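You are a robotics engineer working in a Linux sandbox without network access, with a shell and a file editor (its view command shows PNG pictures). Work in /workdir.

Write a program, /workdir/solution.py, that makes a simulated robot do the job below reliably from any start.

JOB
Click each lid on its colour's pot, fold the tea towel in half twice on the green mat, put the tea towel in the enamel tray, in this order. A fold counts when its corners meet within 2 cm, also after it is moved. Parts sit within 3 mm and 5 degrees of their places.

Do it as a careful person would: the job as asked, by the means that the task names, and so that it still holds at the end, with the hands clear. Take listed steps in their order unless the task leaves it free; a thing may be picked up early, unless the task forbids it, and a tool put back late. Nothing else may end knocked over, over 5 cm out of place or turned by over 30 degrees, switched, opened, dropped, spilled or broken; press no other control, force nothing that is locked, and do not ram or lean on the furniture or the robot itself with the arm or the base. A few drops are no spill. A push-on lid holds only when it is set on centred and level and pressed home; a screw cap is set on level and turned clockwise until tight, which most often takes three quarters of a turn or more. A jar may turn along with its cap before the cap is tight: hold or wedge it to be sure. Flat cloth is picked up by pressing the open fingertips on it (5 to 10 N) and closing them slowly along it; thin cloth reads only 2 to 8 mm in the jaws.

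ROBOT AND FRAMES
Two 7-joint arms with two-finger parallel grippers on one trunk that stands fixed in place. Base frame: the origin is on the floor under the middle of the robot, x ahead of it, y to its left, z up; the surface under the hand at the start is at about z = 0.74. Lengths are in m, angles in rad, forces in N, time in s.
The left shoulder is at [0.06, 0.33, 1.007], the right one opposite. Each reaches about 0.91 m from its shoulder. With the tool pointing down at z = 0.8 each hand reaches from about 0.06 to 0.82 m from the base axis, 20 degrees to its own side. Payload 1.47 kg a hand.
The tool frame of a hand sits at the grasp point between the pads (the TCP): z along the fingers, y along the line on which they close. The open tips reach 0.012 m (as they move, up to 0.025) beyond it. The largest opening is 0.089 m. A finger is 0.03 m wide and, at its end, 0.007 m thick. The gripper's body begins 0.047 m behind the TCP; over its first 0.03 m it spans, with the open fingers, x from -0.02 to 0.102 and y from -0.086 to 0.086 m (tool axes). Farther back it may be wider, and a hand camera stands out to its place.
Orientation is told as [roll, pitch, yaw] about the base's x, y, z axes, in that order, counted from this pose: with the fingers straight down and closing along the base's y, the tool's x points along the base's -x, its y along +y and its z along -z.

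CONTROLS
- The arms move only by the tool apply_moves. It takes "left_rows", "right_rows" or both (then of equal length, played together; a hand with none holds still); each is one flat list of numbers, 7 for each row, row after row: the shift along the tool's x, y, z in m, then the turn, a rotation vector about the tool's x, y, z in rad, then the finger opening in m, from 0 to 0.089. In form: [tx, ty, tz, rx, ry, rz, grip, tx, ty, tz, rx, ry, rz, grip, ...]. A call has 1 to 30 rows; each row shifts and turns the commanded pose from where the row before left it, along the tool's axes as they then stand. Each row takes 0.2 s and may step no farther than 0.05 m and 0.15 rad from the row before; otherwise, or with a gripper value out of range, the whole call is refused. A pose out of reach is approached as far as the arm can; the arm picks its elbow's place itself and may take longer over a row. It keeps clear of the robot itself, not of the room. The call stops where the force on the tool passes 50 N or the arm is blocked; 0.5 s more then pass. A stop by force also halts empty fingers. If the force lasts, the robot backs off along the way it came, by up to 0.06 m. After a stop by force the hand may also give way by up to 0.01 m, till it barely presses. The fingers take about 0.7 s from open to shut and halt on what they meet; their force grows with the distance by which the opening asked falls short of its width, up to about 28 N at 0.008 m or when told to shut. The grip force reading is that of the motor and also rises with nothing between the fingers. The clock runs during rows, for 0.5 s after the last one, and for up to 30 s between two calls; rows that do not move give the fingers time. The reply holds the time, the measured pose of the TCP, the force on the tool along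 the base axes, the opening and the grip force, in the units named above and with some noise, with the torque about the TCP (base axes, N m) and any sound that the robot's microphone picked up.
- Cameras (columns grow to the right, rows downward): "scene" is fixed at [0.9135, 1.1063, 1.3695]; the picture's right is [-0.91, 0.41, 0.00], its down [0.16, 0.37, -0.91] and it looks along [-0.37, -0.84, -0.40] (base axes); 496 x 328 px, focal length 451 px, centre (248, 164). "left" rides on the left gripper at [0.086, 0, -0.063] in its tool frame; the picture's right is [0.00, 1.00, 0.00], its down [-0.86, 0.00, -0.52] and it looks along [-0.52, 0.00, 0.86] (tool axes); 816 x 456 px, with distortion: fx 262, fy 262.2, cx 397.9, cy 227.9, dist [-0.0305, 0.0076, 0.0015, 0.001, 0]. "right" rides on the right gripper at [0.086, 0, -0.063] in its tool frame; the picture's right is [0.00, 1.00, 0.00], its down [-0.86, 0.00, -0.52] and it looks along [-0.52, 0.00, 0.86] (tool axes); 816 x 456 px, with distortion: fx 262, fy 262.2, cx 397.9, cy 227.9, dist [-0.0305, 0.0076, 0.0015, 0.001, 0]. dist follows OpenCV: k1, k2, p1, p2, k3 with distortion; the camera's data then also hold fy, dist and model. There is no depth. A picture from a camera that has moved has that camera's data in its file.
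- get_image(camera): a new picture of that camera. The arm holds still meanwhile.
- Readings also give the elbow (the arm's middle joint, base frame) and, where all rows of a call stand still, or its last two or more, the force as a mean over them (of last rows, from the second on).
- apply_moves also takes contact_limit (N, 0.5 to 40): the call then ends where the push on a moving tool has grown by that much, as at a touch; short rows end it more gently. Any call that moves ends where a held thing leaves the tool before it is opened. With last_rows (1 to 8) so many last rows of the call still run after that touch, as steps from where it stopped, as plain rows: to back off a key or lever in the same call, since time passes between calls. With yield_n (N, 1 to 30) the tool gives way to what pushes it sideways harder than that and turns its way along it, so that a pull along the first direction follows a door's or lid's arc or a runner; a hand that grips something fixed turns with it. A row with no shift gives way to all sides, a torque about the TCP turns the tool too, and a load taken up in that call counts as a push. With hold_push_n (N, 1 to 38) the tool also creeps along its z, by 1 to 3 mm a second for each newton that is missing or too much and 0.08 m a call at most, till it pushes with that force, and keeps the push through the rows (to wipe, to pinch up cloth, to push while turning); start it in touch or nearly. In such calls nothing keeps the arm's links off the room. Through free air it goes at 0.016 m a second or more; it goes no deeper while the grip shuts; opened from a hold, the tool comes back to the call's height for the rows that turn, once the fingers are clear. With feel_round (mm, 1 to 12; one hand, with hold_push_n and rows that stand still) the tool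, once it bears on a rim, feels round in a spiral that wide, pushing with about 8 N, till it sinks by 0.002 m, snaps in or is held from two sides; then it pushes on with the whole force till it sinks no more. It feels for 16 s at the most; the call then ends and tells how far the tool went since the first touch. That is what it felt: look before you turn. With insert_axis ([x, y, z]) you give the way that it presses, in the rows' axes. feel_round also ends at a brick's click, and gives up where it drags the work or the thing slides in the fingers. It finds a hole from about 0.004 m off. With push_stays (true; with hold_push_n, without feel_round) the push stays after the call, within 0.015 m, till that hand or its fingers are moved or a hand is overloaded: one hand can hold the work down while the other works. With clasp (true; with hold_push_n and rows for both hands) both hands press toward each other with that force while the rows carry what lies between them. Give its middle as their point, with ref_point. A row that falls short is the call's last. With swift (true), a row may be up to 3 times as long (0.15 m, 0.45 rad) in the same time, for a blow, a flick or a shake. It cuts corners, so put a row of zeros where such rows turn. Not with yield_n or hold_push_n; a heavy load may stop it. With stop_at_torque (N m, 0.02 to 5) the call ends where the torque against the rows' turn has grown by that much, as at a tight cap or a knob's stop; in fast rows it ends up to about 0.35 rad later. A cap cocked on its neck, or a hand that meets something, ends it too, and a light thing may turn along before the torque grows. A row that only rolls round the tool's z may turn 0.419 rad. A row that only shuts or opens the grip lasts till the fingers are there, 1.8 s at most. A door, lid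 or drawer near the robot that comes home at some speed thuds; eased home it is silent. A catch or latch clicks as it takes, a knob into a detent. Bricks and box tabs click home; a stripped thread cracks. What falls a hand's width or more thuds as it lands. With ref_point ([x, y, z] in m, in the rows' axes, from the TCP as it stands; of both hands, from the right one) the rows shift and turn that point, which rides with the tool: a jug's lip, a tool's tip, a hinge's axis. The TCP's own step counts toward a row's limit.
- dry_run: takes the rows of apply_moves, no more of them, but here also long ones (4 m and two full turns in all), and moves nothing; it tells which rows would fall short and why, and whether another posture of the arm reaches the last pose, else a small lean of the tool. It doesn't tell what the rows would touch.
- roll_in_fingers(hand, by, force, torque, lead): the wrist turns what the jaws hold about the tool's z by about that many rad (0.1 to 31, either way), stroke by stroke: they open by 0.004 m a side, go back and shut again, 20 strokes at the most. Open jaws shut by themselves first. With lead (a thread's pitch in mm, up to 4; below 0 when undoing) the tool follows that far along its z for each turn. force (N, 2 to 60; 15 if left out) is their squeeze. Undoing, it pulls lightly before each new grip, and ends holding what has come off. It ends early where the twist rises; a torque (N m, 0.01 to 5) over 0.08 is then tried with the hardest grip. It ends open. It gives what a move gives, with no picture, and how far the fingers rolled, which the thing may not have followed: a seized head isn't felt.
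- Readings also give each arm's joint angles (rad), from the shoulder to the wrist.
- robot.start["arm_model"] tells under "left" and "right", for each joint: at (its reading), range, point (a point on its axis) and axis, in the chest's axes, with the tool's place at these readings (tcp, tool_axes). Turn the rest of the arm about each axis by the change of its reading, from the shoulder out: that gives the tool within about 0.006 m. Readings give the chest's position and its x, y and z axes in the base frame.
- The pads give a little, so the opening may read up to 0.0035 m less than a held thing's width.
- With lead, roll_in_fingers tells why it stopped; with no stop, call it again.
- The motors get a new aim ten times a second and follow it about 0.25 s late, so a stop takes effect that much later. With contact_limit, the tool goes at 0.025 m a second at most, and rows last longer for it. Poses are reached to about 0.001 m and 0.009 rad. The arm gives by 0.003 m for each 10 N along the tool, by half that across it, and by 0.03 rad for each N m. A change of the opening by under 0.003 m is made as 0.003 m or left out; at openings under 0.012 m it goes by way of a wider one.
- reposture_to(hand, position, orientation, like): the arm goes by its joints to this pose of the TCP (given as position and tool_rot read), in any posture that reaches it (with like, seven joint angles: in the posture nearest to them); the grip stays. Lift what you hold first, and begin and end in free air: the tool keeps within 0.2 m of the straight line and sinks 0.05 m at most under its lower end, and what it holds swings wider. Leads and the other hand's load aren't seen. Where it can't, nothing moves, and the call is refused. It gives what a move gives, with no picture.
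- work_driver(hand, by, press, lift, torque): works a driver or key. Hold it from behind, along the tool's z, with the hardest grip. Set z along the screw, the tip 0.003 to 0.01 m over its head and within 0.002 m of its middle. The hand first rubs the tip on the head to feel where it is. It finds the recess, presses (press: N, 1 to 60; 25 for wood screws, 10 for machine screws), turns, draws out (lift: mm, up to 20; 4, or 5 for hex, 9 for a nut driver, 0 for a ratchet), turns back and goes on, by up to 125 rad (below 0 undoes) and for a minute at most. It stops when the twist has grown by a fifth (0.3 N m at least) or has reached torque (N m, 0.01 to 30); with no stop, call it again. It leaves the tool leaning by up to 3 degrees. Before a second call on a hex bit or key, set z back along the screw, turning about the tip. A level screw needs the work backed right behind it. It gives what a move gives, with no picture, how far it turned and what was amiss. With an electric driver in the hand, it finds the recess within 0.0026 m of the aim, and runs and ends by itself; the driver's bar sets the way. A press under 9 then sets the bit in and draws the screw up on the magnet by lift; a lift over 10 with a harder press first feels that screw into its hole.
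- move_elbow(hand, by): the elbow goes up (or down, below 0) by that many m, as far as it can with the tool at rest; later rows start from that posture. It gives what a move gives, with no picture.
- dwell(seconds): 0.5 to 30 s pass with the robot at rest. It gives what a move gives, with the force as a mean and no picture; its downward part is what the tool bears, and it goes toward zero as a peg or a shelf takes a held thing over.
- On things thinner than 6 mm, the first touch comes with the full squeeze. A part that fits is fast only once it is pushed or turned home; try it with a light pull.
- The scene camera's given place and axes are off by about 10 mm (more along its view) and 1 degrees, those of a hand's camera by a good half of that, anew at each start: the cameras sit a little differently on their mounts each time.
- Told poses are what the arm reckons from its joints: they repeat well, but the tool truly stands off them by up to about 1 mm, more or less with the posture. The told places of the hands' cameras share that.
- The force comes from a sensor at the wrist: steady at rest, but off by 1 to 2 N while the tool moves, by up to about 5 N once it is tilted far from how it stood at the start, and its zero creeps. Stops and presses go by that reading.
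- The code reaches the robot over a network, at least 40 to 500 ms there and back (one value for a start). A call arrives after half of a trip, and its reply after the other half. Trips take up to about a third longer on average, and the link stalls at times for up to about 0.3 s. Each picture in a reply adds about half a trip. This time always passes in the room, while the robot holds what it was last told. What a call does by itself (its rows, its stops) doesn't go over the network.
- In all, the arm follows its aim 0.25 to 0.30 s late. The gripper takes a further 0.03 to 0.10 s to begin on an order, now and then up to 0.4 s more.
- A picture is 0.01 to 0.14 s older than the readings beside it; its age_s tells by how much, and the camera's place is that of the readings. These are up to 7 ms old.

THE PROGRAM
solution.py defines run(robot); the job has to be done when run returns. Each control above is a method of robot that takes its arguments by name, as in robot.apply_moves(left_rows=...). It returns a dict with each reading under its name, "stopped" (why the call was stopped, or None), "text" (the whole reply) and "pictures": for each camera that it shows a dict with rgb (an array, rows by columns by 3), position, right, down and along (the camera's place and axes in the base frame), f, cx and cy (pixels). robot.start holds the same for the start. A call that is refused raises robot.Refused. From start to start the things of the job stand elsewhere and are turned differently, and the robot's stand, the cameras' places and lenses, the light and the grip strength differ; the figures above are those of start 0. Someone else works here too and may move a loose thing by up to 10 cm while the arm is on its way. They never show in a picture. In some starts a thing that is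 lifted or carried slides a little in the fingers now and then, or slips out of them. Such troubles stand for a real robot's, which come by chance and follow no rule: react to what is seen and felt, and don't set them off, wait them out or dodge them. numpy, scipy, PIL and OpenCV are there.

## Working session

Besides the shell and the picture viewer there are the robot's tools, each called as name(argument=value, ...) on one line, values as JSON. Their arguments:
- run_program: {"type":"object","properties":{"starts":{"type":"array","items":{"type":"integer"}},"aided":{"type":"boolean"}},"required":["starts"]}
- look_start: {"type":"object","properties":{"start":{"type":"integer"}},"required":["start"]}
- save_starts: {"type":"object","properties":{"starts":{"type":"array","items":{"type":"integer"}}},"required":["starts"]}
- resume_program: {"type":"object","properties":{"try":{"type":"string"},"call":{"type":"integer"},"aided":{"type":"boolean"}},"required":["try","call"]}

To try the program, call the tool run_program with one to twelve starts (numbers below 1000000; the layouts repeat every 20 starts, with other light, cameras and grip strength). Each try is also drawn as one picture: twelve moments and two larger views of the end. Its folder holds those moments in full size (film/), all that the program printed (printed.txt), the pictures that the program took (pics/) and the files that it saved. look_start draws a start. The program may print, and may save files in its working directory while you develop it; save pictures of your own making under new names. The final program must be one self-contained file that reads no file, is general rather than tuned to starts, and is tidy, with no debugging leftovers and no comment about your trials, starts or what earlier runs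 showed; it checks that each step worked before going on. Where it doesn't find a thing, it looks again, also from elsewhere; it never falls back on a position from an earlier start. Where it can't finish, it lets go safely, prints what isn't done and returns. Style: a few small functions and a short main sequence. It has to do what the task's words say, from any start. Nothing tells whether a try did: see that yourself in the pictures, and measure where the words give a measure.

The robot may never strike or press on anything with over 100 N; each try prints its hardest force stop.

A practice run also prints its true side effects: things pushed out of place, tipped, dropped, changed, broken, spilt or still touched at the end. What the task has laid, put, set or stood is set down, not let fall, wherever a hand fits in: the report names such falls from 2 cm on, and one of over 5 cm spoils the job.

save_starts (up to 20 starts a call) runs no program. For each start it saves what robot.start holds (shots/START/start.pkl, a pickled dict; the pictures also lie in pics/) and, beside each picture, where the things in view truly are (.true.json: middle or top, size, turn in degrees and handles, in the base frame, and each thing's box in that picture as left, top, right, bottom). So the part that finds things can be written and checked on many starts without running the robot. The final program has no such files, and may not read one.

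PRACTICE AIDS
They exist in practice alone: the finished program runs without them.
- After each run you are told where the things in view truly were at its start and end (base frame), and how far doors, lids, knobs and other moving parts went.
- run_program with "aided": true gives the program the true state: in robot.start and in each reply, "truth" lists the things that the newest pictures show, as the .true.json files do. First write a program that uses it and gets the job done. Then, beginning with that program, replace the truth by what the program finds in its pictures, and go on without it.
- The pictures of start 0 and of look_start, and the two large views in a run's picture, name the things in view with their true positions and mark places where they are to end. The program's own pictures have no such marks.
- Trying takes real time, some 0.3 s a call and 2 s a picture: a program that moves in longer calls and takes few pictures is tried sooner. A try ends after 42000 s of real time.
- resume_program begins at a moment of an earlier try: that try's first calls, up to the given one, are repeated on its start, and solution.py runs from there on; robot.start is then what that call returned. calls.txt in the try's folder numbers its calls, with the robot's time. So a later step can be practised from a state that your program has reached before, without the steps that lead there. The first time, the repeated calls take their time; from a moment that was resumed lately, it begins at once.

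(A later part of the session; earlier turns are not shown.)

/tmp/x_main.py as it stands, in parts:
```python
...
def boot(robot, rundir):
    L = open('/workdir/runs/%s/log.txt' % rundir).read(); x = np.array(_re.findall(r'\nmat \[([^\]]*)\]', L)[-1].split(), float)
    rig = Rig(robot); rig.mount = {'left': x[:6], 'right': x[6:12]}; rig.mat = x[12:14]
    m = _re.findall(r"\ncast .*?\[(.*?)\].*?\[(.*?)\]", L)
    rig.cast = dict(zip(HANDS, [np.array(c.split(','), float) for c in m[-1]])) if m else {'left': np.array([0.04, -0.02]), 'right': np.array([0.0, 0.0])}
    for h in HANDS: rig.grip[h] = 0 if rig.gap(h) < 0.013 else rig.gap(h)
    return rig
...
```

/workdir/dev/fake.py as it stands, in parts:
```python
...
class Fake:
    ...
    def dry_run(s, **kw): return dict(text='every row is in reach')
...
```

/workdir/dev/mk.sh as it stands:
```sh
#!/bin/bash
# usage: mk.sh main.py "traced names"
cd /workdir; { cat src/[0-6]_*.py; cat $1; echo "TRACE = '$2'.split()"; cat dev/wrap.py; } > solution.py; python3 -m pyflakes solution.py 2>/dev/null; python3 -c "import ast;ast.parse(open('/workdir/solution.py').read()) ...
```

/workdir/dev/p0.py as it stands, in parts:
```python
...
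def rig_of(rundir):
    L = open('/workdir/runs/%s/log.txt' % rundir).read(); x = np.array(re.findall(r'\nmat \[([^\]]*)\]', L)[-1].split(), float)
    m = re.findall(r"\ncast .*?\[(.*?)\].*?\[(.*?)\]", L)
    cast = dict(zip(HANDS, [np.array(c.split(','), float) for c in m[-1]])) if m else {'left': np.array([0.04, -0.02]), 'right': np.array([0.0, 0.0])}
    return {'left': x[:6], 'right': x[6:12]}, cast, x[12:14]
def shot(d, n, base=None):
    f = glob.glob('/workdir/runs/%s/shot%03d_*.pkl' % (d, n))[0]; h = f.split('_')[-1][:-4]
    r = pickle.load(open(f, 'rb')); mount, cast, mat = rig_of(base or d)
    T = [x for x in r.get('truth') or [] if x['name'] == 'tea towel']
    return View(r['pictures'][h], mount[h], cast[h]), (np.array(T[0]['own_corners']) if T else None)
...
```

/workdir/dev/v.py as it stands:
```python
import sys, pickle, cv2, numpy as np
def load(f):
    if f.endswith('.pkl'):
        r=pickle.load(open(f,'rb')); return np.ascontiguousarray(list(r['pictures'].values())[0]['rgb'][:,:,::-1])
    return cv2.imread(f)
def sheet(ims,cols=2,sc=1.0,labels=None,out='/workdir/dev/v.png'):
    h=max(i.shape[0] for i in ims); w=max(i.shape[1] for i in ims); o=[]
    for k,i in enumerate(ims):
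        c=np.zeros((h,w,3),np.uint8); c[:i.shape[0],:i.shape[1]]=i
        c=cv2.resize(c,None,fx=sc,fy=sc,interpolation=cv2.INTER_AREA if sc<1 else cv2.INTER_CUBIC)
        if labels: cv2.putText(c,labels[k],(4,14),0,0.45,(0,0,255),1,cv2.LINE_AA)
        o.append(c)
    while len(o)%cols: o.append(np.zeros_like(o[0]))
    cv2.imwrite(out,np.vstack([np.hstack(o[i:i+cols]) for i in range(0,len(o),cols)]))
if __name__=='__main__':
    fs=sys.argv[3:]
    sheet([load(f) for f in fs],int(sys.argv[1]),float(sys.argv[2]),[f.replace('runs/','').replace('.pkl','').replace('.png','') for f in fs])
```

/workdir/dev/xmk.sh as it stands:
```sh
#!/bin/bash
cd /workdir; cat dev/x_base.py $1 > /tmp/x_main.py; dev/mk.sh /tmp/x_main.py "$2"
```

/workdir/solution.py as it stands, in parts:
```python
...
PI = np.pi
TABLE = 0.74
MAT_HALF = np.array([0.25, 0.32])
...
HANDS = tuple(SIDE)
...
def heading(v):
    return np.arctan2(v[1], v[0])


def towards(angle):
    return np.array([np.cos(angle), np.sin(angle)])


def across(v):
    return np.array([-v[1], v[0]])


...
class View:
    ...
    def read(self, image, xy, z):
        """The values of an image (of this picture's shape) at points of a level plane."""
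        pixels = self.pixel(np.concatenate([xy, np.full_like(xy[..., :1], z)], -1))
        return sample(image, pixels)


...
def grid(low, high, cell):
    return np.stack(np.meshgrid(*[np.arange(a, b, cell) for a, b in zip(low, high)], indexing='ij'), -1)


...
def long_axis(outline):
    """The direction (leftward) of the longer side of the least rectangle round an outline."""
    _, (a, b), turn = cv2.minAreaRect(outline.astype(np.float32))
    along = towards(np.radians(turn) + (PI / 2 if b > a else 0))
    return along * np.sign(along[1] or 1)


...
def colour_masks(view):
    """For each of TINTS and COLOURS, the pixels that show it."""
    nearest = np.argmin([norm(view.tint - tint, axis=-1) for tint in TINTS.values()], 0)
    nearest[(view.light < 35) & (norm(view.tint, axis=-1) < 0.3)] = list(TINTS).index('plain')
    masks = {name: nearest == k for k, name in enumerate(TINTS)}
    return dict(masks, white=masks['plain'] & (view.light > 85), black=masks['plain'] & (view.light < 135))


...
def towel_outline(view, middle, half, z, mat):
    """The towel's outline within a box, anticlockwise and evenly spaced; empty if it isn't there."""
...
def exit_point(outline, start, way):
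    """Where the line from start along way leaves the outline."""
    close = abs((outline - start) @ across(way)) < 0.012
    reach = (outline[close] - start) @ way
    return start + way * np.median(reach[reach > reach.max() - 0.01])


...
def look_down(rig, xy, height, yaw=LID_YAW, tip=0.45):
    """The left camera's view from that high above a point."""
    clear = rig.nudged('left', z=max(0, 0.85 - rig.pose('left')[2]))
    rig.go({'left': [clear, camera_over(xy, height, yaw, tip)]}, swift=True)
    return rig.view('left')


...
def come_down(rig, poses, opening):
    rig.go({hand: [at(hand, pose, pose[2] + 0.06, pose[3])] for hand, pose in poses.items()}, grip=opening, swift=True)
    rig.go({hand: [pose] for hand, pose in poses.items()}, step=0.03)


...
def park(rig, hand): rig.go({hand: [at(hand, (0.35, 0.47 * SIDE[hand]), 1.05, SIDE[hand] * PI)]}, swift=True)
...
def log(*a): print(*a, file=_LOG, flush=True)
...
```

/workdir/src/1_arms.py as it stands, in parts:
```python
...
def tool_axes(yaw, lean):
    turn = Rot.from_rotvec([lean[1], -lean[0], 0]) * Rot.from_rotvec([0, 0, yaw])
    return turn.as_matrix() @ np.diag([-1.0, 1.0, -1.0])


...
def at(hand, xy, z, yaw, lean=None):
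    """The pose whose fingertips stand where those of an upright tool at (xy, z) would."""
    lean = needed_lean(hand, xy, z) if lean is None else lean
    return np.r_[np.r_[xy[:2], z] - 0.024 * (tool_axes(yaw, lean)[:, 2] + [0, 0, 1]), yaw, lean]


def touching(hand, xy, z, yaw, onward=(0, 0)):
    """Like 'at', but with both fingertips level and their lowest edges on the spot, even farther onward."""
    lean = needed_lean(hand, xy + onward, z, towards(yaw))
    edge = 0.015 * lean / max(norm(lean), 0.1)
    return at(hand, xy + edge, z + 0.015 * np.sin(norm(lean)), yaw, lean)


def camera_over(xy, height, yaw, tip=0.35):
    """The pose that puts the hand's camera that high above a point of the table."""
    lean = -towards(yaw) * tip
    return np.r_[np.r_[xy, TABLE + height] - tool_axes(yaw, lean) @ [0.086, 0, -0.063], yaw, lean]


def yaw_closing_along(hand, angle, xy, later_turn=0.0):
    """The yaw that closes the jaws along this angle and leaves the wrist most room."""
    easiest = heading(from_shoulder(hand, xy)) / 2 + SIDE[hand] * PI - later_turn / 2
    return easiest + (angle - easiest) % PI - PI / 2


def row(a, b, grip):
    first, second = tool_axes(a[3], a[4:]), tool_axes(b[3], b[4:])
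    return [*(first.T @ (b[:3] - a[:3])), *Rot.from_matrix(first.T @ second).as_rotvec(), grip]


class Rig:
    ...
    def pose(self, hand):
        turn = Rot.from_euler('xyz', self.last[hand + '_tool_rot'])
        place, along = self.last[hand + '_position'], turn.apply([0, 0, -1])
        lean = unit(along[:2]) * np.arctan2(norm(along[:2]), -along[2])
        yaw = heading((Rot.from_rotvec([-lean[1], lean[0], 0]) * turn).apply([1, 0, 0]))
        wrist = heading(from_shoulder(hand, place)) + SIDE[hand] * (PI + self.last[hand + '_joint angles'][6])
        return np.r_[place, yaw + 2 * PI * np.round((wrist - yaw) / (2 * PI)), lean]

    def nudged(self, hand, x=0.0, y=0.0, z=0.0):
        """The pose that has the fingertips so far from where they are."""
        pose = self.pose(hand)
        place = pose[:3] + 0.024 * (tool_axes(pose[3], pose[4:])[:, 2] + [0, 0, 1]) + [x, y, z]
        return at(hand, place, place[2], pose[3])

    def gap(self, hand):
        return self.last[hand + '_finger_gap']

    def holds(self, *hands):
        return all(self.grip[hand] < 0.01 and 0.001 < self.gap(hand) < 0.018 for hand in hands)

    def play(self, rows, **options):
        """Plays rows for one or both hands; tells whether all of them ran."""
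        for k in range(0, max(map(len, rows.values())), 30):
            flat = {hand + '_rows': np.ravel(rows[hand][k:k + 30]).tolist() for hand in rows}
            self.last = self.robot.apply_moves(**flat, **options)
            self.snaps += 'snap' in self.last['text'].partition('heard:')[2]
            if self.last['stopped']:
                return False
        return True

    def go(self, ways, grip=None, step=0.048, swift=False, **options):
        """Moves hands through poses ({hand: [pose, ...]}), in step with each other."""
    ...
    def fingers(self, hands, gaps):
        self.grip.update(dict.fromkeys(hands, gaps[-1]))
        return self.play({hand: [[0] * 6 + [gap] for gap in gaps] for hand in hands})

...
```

```bash
cd /workdir; python3 - <<'E'
import re
p='src/1_arms.py'; t=open(p).read()
t=t.replace("0.001 < self.gap(hand) < 0.018","0.0004 < self.gap(hand) < 0.018")
t=t.replace("            if self.last['stopped']:\n","            if self.last['stopped'] or 'out of reach' in self.last['text']:\n")
t=t.replace('''def yaw_closing_along(''','''def scooping(tip, yaw, lean, gap=0.005):
    """The pose of a tool that leans across its jaws and has its lower fingertip at this point."""
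    way = across(towards(yaw)) * np.sign(np.cos(yaw) + np.sin(yaw) + 1e-9) if False else None


def yaw_closing_along(''') if False else t
open(p,'w').write(t)
E
cat > dev/e_base.py <<'E'
X, Y = np.array([1.0, 0]), np.array([0, 1.0])
def C4(rig): return np.array([x for x in rig.last['truth'] if x['name'] == 'tea towel'][0]['own_corners'])
def mm(v): return np.round(1e3 * np.asarray(v)).astype(int).tolist()
def worst(rig):
    C = C4(rig); return max(norm(a - b) for a in C for b in C)
def rel(rig, tag):
    C = C4(rig); m = C.mean(0)
    log('L', tag, 'x', mm((C - m)[:, 0]), 'y', mm((C - m)[:, 1]), 'z', mm(C[:, 2] - 0.74), 'max', mm(worst(rig)), 'at', mm(m[:2]), 'gaps', [float(rig.gap(h)) for h in HANDS])
def scooping(xy, height, yaw, lean, gap=0.005):
    """The pose with the lower fingertip at this point; the tool leans across its jaws, camera on its right."""
    way = -across(towards(yaw))
    tips = np.r_[xy, TABLE + height] + gap / 2 * np.r_[way * np.cos(lean), np.sin(lean)] * (1 if lean >= 0 else -1) * 1
    return np.r_[tips - (0.024 - 0.0115 * (gap / 0.085) ** 3) * tool_axes(yaw, way * lean)[:, 2], yaw, way * lean]
def scoop(xy, height, yaw, way, lean, gap=0.005):
    tips = np.r_[xy, TABLE + height] + gap / 2 * np.r_[way * np.cos(lean), np.sin(lean)]
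    return np.r_[tips - (0.024 - 0.0115 * (gap / 0.085) ** 3) * tool_axes(yaw, way * lean)[:, 2], yaw, way * lean]
def follow(rig, hand, poses, gaps):
    rig.grip[hand] = gaps[-1]
    return rig.play({hand: [row(a, b, gap) for a, b, gap in zip([rig.pose(hand)] + poses, poses, gaps)]})
def clamp(rig, hand, xy, height, yaw, way, lean, opening):
    gaps = np.linspace(opening, 0.013, 8)[1:]
    follow(rig, hand, [scoop(xy, height, yaw, way, lean, g) for g in [*gaps, 0.005, 0.005]], [*gaps, 0, 0])
def table_edge(view, mat):
    cells = grid(mat - [0.2, MAT_HALF[1] + 0.1], mat + [0.2, -MAT_HALF[1] - 0.006], 0.001)
    wood = view.read(colour_masks(view)['wood'], cells, TABLE) > 0.5
    return np.median([cells[0, line.argmax(), 1] for line in wood if line[-1] and line.sum() > 5 and not line[0]])
def packet_end(rig, near, yaw=-PI / 2, hand='right'):
    rig.go({hand: [rig.nudged(hand, z=max(0, 0.82 - rig.pose(hand)[2])), camera_over(near, 0.24, yaw)]}, swift=True, grip=0.085)
    view = rig.view(hand)
    outline = towel_outline(view, near + [0, 0.06], np.array([0.2, 0.24]), TABLE + 0.003, rig.mat)
    along = long_axis(outline); t = outline @ across(along); s = outline @ along
    t = t[s < s.min() + 0.1]
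    middle = along * s.mean() + across(along) * np.mean(np.percentile(t, [8, 92]))
    return exit_point(outline, middle, -along), along, view
def slide(rig, hand, start, yaw, end, turn):
    first, last = [touching(hand, xy, TABLE + 0.03, a) for xy, a in ((start, yaw), (end, yaw + turn))]
    come_down(rig, {hand: first}, 0.085)
    path = np.linspace(first, last, int(max(norm(end - start) / 0.01, abs(turn) / 0.05)) + 2)
    rows = [[0.0002 * (-1) ** k, 0, 0, 0, 0, 0, 0.085] for k in range(4)] + [row(a, b, 0.085) for a, b in zip(path, path[1:])]
    rig.play({hand: rows}, hold_push_n=4)
def to_edge(rig, near):
    edge = None
    for k in range(4):
        end, along, view = packet_end(rig, near); rel(rig, 'look')
        if k == 1 or edge is None: edge = table_edge(view, rig.mat) if k else rig.mat[1] - 0.35
        aim = np.array([max(rig.mat[0] - 0.15, 0.38), edge - OVER]); turn = PI / 2 - heading(along)
        log('L end', mm(end), 'turn', round(turn, 3), 'edge', edge)
        if abs(end[1] - aim[1]) < 0.004 and abs(turn) < 0.08: break
        slide(rig, 'right', end + 0.085 * along, heading(along) - PI, aim + 0.085 * Y, turn); near = aim + 0.04 * Y
    return end, edge
def edge_grip(rig, x, edge, lean=0.75):
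    P = lambda s, h, g=0.08, l=lean: scoop([x, edge + s], h, -PI, Y, l, g)
    rig.go({'right': [P(-0.05, 0.07)]}, swift=True, grip=0.08)
    rig.go({'right': [P(-0.04, -0.028), P(-0.006, -0.028)]}, step=0.03); rel(rig, 'under'); rig.view('right')
    rig.go({'right': [P(-0.005, 0.004)]}, step=0.012); rel(rig, 'up'); rig.view('right')
    clamp(rig, 'right', [x, edge - 0.004], 0.007, -PI, Y, lean, 0.08); rel(rig, 'CLAMPED'); rig.view('right')
    rig.go({'right': [P(0.015, 0.08, 0.005, 0.6), P(0.09, 0.19, 0.005, 0.2), P(0.15, 0.25, 0.005, 0)]}, step=0.04); rel(rig, 'hang'); rig.view('right')
def hand_over(rig, apart, lean=0.6):
    spot = np.array([max(rig.mat[0] - 0.18, 0.4), min(-0.1, rig.mat[1] + 0.15)])
    R = lambda s, h, l, g=0.005: scoop(spot + s * X, h, -1.5 * PI, X, l, g)
    L = lambda s, h, a, g=0.07: scoop(spot + s * X + a * Y, h, 1.5 * PI, X, lean, g)
    rig.go({'right': [R(0.22, 0.24, 0.1)]}); rel(rig, 'hang2')
    rig.go({'right': [R(0.2, 0.2, 0.1), R(0.03, 0.06, lean), R(0, 0.045, lean)]}, step=0.035); rel(rig, 'laid'); rig.view('right')
    rig.go({'left': [L(-0.06, 0.12, 0.25), L(-0.04, 0.015, 0.15)]}, swift=True, grip=0.07); rig.view('left')
    for a in np.arange(apart, 0.15, 0.01):
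        path = [rig.pose('left'), L(-0.04, 0.012, a), L(0.005, 0.012, a), L(0, 0.045, a), L(0, 0.045, a, 0.005)]
        r = rig.robot.dry_run(left_rows=np.ravel([row(p, q, 0.07) for p, q in zip(path, path[1:])]).tolist()); log('L dry', round(a, 3), r['text'][:200].replace('\n', ' '))
        if 'other arm' not in r['text']: break
    rig.go({'left': path[1:3]}, step=0.03); rel(rig, 'left under'); rig.view('left')
    rig.go({'left': path[3:4]}, step=0.015); rel(rig, 'left up'); rig.view('left')
    clamp(rig, 'left', spot + a * Y, 0.045, 1.5 * PI, X, lean, 0.07); rel(rig, 'BOTH'); rig.view('left')
    rig.fingers(['right'], [0.03]); rig.go({'right': [R(-0.04, 0.09, lean) - [0, 0.02, 0, 0, 0, 0]]})
    rig.go({'right': [at('right', (0.35, -0.47), 1.05, -PI)]}, swift=True); rel(rig, 'given'); rig.view('left')
    rig.go({'left': [scoop(spot + s * X + a * Y, h, 1.5 * PI, X, l) for s, h, l in ((0.02, 0.1, 0.5), (0.09, 0.2, 0.2), (0.13, 0.27, 0))]}, step=0.04); rel(rig, 'left hang'); rig.view('left')
def into_tray(rig, tray, off):
    P = lambda s, h, l, g=0.005: scoop(tray + s * Y + off * X, h + 0.013, PI, -Y, l, g)
    rig.go({'left': [P(-0.11, 0.255, 0)]}); rel(rig, 'over'); rig.view('left')
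    rig.go({'left': [P(-0.105, 0.205, 0), P(-0.06, 0.16, 0.1), P(0.06, 0.04, 0.35)]}, step=0.03); rel(rig, 'in'); rig.view('left')
    rig.go({'left': [P(0.085, 0.012, 0.35)]}, step=0.012); rel(rig, 'down'); rig.view('left')
    rig.fingers(['left'], [0.02]); rig.go({'left': [P(0.125, 0.014, 0.1, 0.02), P(0.125, 0.06, 0, 0.02)]}, step=0.012); rel(rig, 'OFF')
    look_down(rig, tray + [0.02, 0.03], 0.25, PI)
OVER = 0.026
E
cat > dev/x1.py <<'E'
def run(robot):
    rig = boot(robot, '062_start17'); rig.grip = dict.fromkeys(HANDS, 0.028)
    rig.go({h: [rig.nudged(h, z=0.03)] for h in HANDS}); park(rig, 'left'); rel(rig, 'start')
    end, edge = to_edge(rig, C4(rig).mean(0)[:2] + [0.075, 0.04])
    edge_grip(rig, end[0] + 0.03, edge)
    if not rig.holds('right'): return
    hand_over(rig, 0.05)
    if rig.holds('left'): into_tray(rig, rig.mat + [0.05, 0.49], 0.03)
E
cat dev/e_base.py dev/x1.py > /tmp/x2.py; dev/xmk.sh /tmp/x2.py ""; cat dev/fake.py | head -30; sed -n '86,97p' runs/066_start17/calls.txt | cut -c1-150; head -5 runs/066_start17/log.txt | cut -c1-200; grep -n "boot(robot, '" runs/066_start17/solution.py; tail -12 runs/066_start17/solution.py >/dev/null; python3 - <<E
t=open('/workdir/runs/066_start17/solution.py').read().split('# ======== dev')[0]; print(t[t.rfind('def run('):][:600])
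E
```

```text
"""A kinematic stand-in for the robot, to catch slips in the code before a real run."""
import sys, pickle, glob, numpy as np, os
from scipy.spatial.transform import Rotation as Rot
class Refused(Exception): pass
class Fake:
    Refused = Refused
    def __init__(s, shot):
        s.start = pickle.load(open('/workdir/shots/17/start.pkl', 'rb')); s.shot = pickle.load(open(shot, 'rb')); s.start['truth'] = s.shot['truth']
        s.state = dict(s.start); s.t = 0
    def get_image(s, camera):
        return dict(s.shot, pictures={camera: list(s.shot['pictures'].values())[0]})
    def dry_run(s, **kw): return dict(text='every row is in reach')
    def dwell(s, seconds): return s.apply_moves()
    def apply_moves(s, **kw):
        F = np.diag([-1.0, 1, -1]); st = dict(s.state)
        n = {len(kw[k]) for k in kw if k.endswith('_rows') and k != 'last_rows'}; assert len(n) <= 1
        for h in ('left', 'right'):
            rows = np.reshape(kw.get(h + '_rows', []), (-1, 7)); assert len(rows) <= 30
            p = np.array(st[h + '_position']); R = Rot.from_euler('xyz', st[h + '_tool_rot']).as_matrix() @ F; q = list(st[h + '_joint angles'])
            for r in rows:
                k = 3 if kw.get('swift') else 1
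                assert np.linalg.norm(r[:3]) <= 0.05 * k and np.linalg.norm(r[3:6]) <= 0.15 * k and 0 <= r[6] <= 0.089, r
                side = 1 if h == 'left' else -1; a = np.arctan2(p[1] - 0.33 * side, p[0] - 0.06)
                p = p + R @ r[:3]; R = R @ Rot.from_rotvec(r[3:6]).as_matrix(); q[6] += side * (-r[5] - np.arctan2(p[1] - 0.33 * side, p[0] - 0.06) + a)
                st[h + '_finger_gap'] = max(r[6], float(os.environ.get("GAP", 0.004)))
            if abs(q[6]) > 3.05: print('WRIST', h, q[6])
            s.t += 0.2 * len(rows)
            st[h + '_position'] = p.round(4).tolist(); st[h + '_tool_rot'] = Rot.from_matrix(R @ F).as_euler('xyz').tolist(); st[h + '_joint angles'] = q; st[h + '_mean force'] = [0, 0, 0]
        st.update(stopped=None, text='', time_s=s.t); s.state = st
        return st
86 206.7 s get_image
87 209.3 s apply_moves
88 212.5 s apply_moves
89 213.0 s get_image
90 215.4 s apply_moves
91 216.7 s apply_moves
92 218.4 s apply_moves
93 220.0 s apply_moves
94 223.1 s apply_moves
95 225.8 s apply_moves
96 226.3 s get_image
97 228.2 s apply_moves
  #1 t=223.1 real 4 r [0.3503, -0.4686, 1.0511] [0.0, -0.0, 3.14] F[0.2, -0.1, -0.2] gap 0.0276 0.0   D[18, 6, 18, 16, 17, 11] Z[2, 4, 4, 1]
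  #2 t=225.8 real 3 l [0.4628, -0.0222, 0.8405] [-0.0, -0.0, -3.14] F[-0.3, 0.0, 0.4] gap 0.0640 0.1   D[18, 6, 18, 16, 17, 11] Z[2, 4, 4, 1]
L start along [-8, 9, -3, 3] side [9, 3, -8, -6] z [2, 1, 4, 4] max 18 at [386, -165] gap 0.064 0.1
  #3 shot001_left [[0.377, -0.157, 0.742], [0.392, -0.168, 0.744], [0.394, -0.162, 0.744], [0.383, -0.174, 0.741]] open 0.26 d [18, 6, 18, 16, 17, 11]
  #4 t=228.2 real 5 l [0.4625, -0.0228, 0.7727] [0.0, 0.0, 3.13] F[-0.1, -0.1, 0.4] gap 0.0640 0.1   D[18, 5, 18, 16, 17, 11] Z[2, 4, 4, 1]
1181:    rig = boot(robot, '017_start17'); Y, Z = np.array([0, 1.0]), np.zeros(2); up = np.array([0, 0, 1.0, 0, 0, 0])
def run(robot):
    rig = boot(robot, '017_start17'); Y, Z = np.array([0, 1.0]), np.zeros(2); up = np.array([0, 0, 1.0, 0, 0, 0])
    park(rig, 'right'); K = np.array([0.4625, -0.022]); O = 0.064; F = 0.013
    def go(*way, step): rig.go({'left': [at('left', (x, y), TABLE + h, PI, Z) for x, y, h in way]}, step=step)
    rig.go({'left': [at('left', K, 0.84, PI, Z)]}, swift=True, grip=O); rel(rig, 'start', Y); rig.view('left')
    rig.go({'left': [at('left', K, 0.773, PI, Z)]}, step=0.03)
    close_pressed(rig, ['left'], O, 0.022, 8); rel(rig, 'pinched', Y); rig.view('left')
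    rig.go({'left': 
```

```bash
cd /workdir; python3 - <<'E'
t=open('dev/e_base.py').read(); i=t.find('def scooping'); j=t.find('def scoop(')
open('dev/e_base.py','w').write(t[:i]+t[j:])
E
sed -i "s/062_start17/017_start17/" dev/x1.py; cat dev/e_base.py dev/x1.py > /tmp/x2.py; dev/xmk.sh /tmp/x2.py ""; cat > /tmp/t3.py <<'E'
exec(open('/workdir/dev/p0.py').read()); exec(open('/workdir/dev/e_base.py').read())
for s in (121,125,126,127,129,134):
    d='067_start%d'%s; mat=rig_of(d)[2]
    print(s, mat, [round(table_edge(shot(d,n)[0],mat)-mat[1],4) for n in (11,12,13)])
E
python3 /tmp/t3.py 2>&1 | tail; cd /tmp; GAP=0.005 python3 /workdir/dev/fake.py /workdir/runs/066_start17/shot001_left.pkl 2>&1 | tail -5; grep '^L' /tmp/log.txt 2>/dev/null | tail -3 | cut -c1-100
```

```text
121 [ 0.6  -0.22] [np.float64(-0.348), np.float64(-0.348), np.float64(-0.348)]
125 [ 0.55 -0.17] [np.float64(-0.347), np.float64(-0.348), np.float64(-0.347)]
126 [ 0.5  -0.12] [np.float64(-0.349), np.float64(-0.348), np.float64(-0.349)]
127 [ 0.65 -0.17] [np.float64(-0.349), np.float64(-0.348), np.float64(-0.348)]
129 [ 0.6  -0.32] [np.float64(-0.348), np.float64(-0.349), np.float64(-0.347)]
134 [ 0.75 -0.17] [np.float64(-0.349), np.float64(-0.348), np.float64(-0.348)]
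    t = t[s < s.min() + 0.1]
              ~~~~~^^
    return umr_minimum(a, axis, None, out, keepdims, initial, where)
ValueError: zero-size array to reduction operation minimum which has no identity
```

```bash
cd /workdir; sed -i 's/    return np.median(\[cells\[0, line.argmax(), 1\] for line in wood if line\[-1\] and line.sum() > 5 and not line\[0\]\])/    return np.median([cells[0, line.argmax(), 1] for line in wood if line[-1] and not line[0]]) - 0.002/' dev/e_base.py
sed 's/    end, edge = to_edge.*/    end, edge = np.array([0.38, -0.596]), -0.57; packet_end(rig, np.array([0.46, -0.12])); slide(rig, "right", np.array([0.46, -0.08]), -1.6, np.array([0.38, -0.51]), 0.03)/' dev/x1.py | cat dev/e_base.py - > /tmp/x2.py; dev/xmk.sh /tmp/x2.py ""; cd /tmp;  GAP=0.005 python3 /workdir/dev/fake.py /workdir/runs/066_start17/shot001_left.pkl 2>&1 | tail -5; cd /workdir; cat dev/e_base.py dev/x1.py > /tmp/x2.py; dev/xmk.sh /tmp/x2.py ""
```

```text
    r = rig.robot.dry_run(left_rows=np.ravel([row(p, q, 0.07) for p, q in zip(path, path[1:])]).tolist()); log('L dry', round(a, 3), r['text'][:200].replace('\n', ' '))
  File "/workdir/solution.py", line 1274, in call
    log('  #%d t=%.1f real %.0f' % (s.k, r['time_s'], _time.time() - t), *['%s %s %s F%s gap %.4f %s' % (h[0], r[h + '_position'], np.round(r[h + '_tool_rot'], 2).tolist(), r[h + '_wrist_force'], r[h + '_finger_gap'], r[h + '_gripper_force']) for h in hs],
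                                         ~^^^^^^^^^^
KeyError: 'time_s'
```

```bash
cd /workdir; ls; ls dev src runs | tail -150; wc -l src/*.py
```

```text
dev
pics
runs
shots
solution.py
src
start0
p0.py
rounds.py
sl.py
src_017
src_058
src_066
sum.sh
swap.py
t_cal.py
t_col.py
t_lid.py
t_pack.py
t_pair.py
t_tow.py
t_tow2.py
t_z.py
t_zoom.py
v.png
v.py
v1.png
v2.png
vis.py
vis2.py
vis3.py
wrap.py
x1.py
x_base.py
xmk.sh

runs:
002_start0
003_start1
003_start12
003_start14
003_start17
003_start18
003_start4
003_start6
003_start9
004_start0
004_start14
004_start16
004_start3
004_start4
004_start5
005_start0
005_start13
005_start14
005_start17
006_start0
006_start1
006_start14
006_start17
006_start3
006_start9
007_start0
007_start1
007_start14
007_start17
007_start3
007_start9
008_start0
009_start0
010_start0
011_start0
012_start0
013_start0
014_start0
015_start0
016_start0
016_start1
016_start14
016_start17
016_start7
016_start9
017_start0
017_start1
017_start14
017_start17
017_start7
017_start9
018_start17
019_start17
020_start17
021_start17
022_start17
023_start17
024_start17
025_start17
026_start17
027_start17
028_start17
029_start17
030_start17
031_start17
032_start17
033_start17
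034_start17
035_start17
036_start17
037_start17
038_start17
039_start17
040_start17
041_start17
042_start17
043_start17
044_start17
045_start17
046_start17
047_start17
048_start17
049_start17
050_start17
051_start17
052_start17
053_start17
054_start17
055_start17
056_start17
057_start17
058_start17
059_start104
059_start109
059_start111
059_start112
059_start114
059_start117
060_start17
061_start17
062_start17
063_start17
064_start17
065_start17
066_start17
067_start121
067_start125
067_start126
067_start127
067_start129
067_start134

src:
0_head.py
1_arms.py
2_sight.py
3_round_sight.py
4_towel_sight.py
5_lids.py
6_towel.py
   42 src/0_head.py
  120 src/1_arms.py
  148 src/2_sight.py
  108 src/3_round_sight.py
  128 src/4_towel_sight.py
  173 src/5_lids.py
  233 src/6_towel.py
  952 total
```

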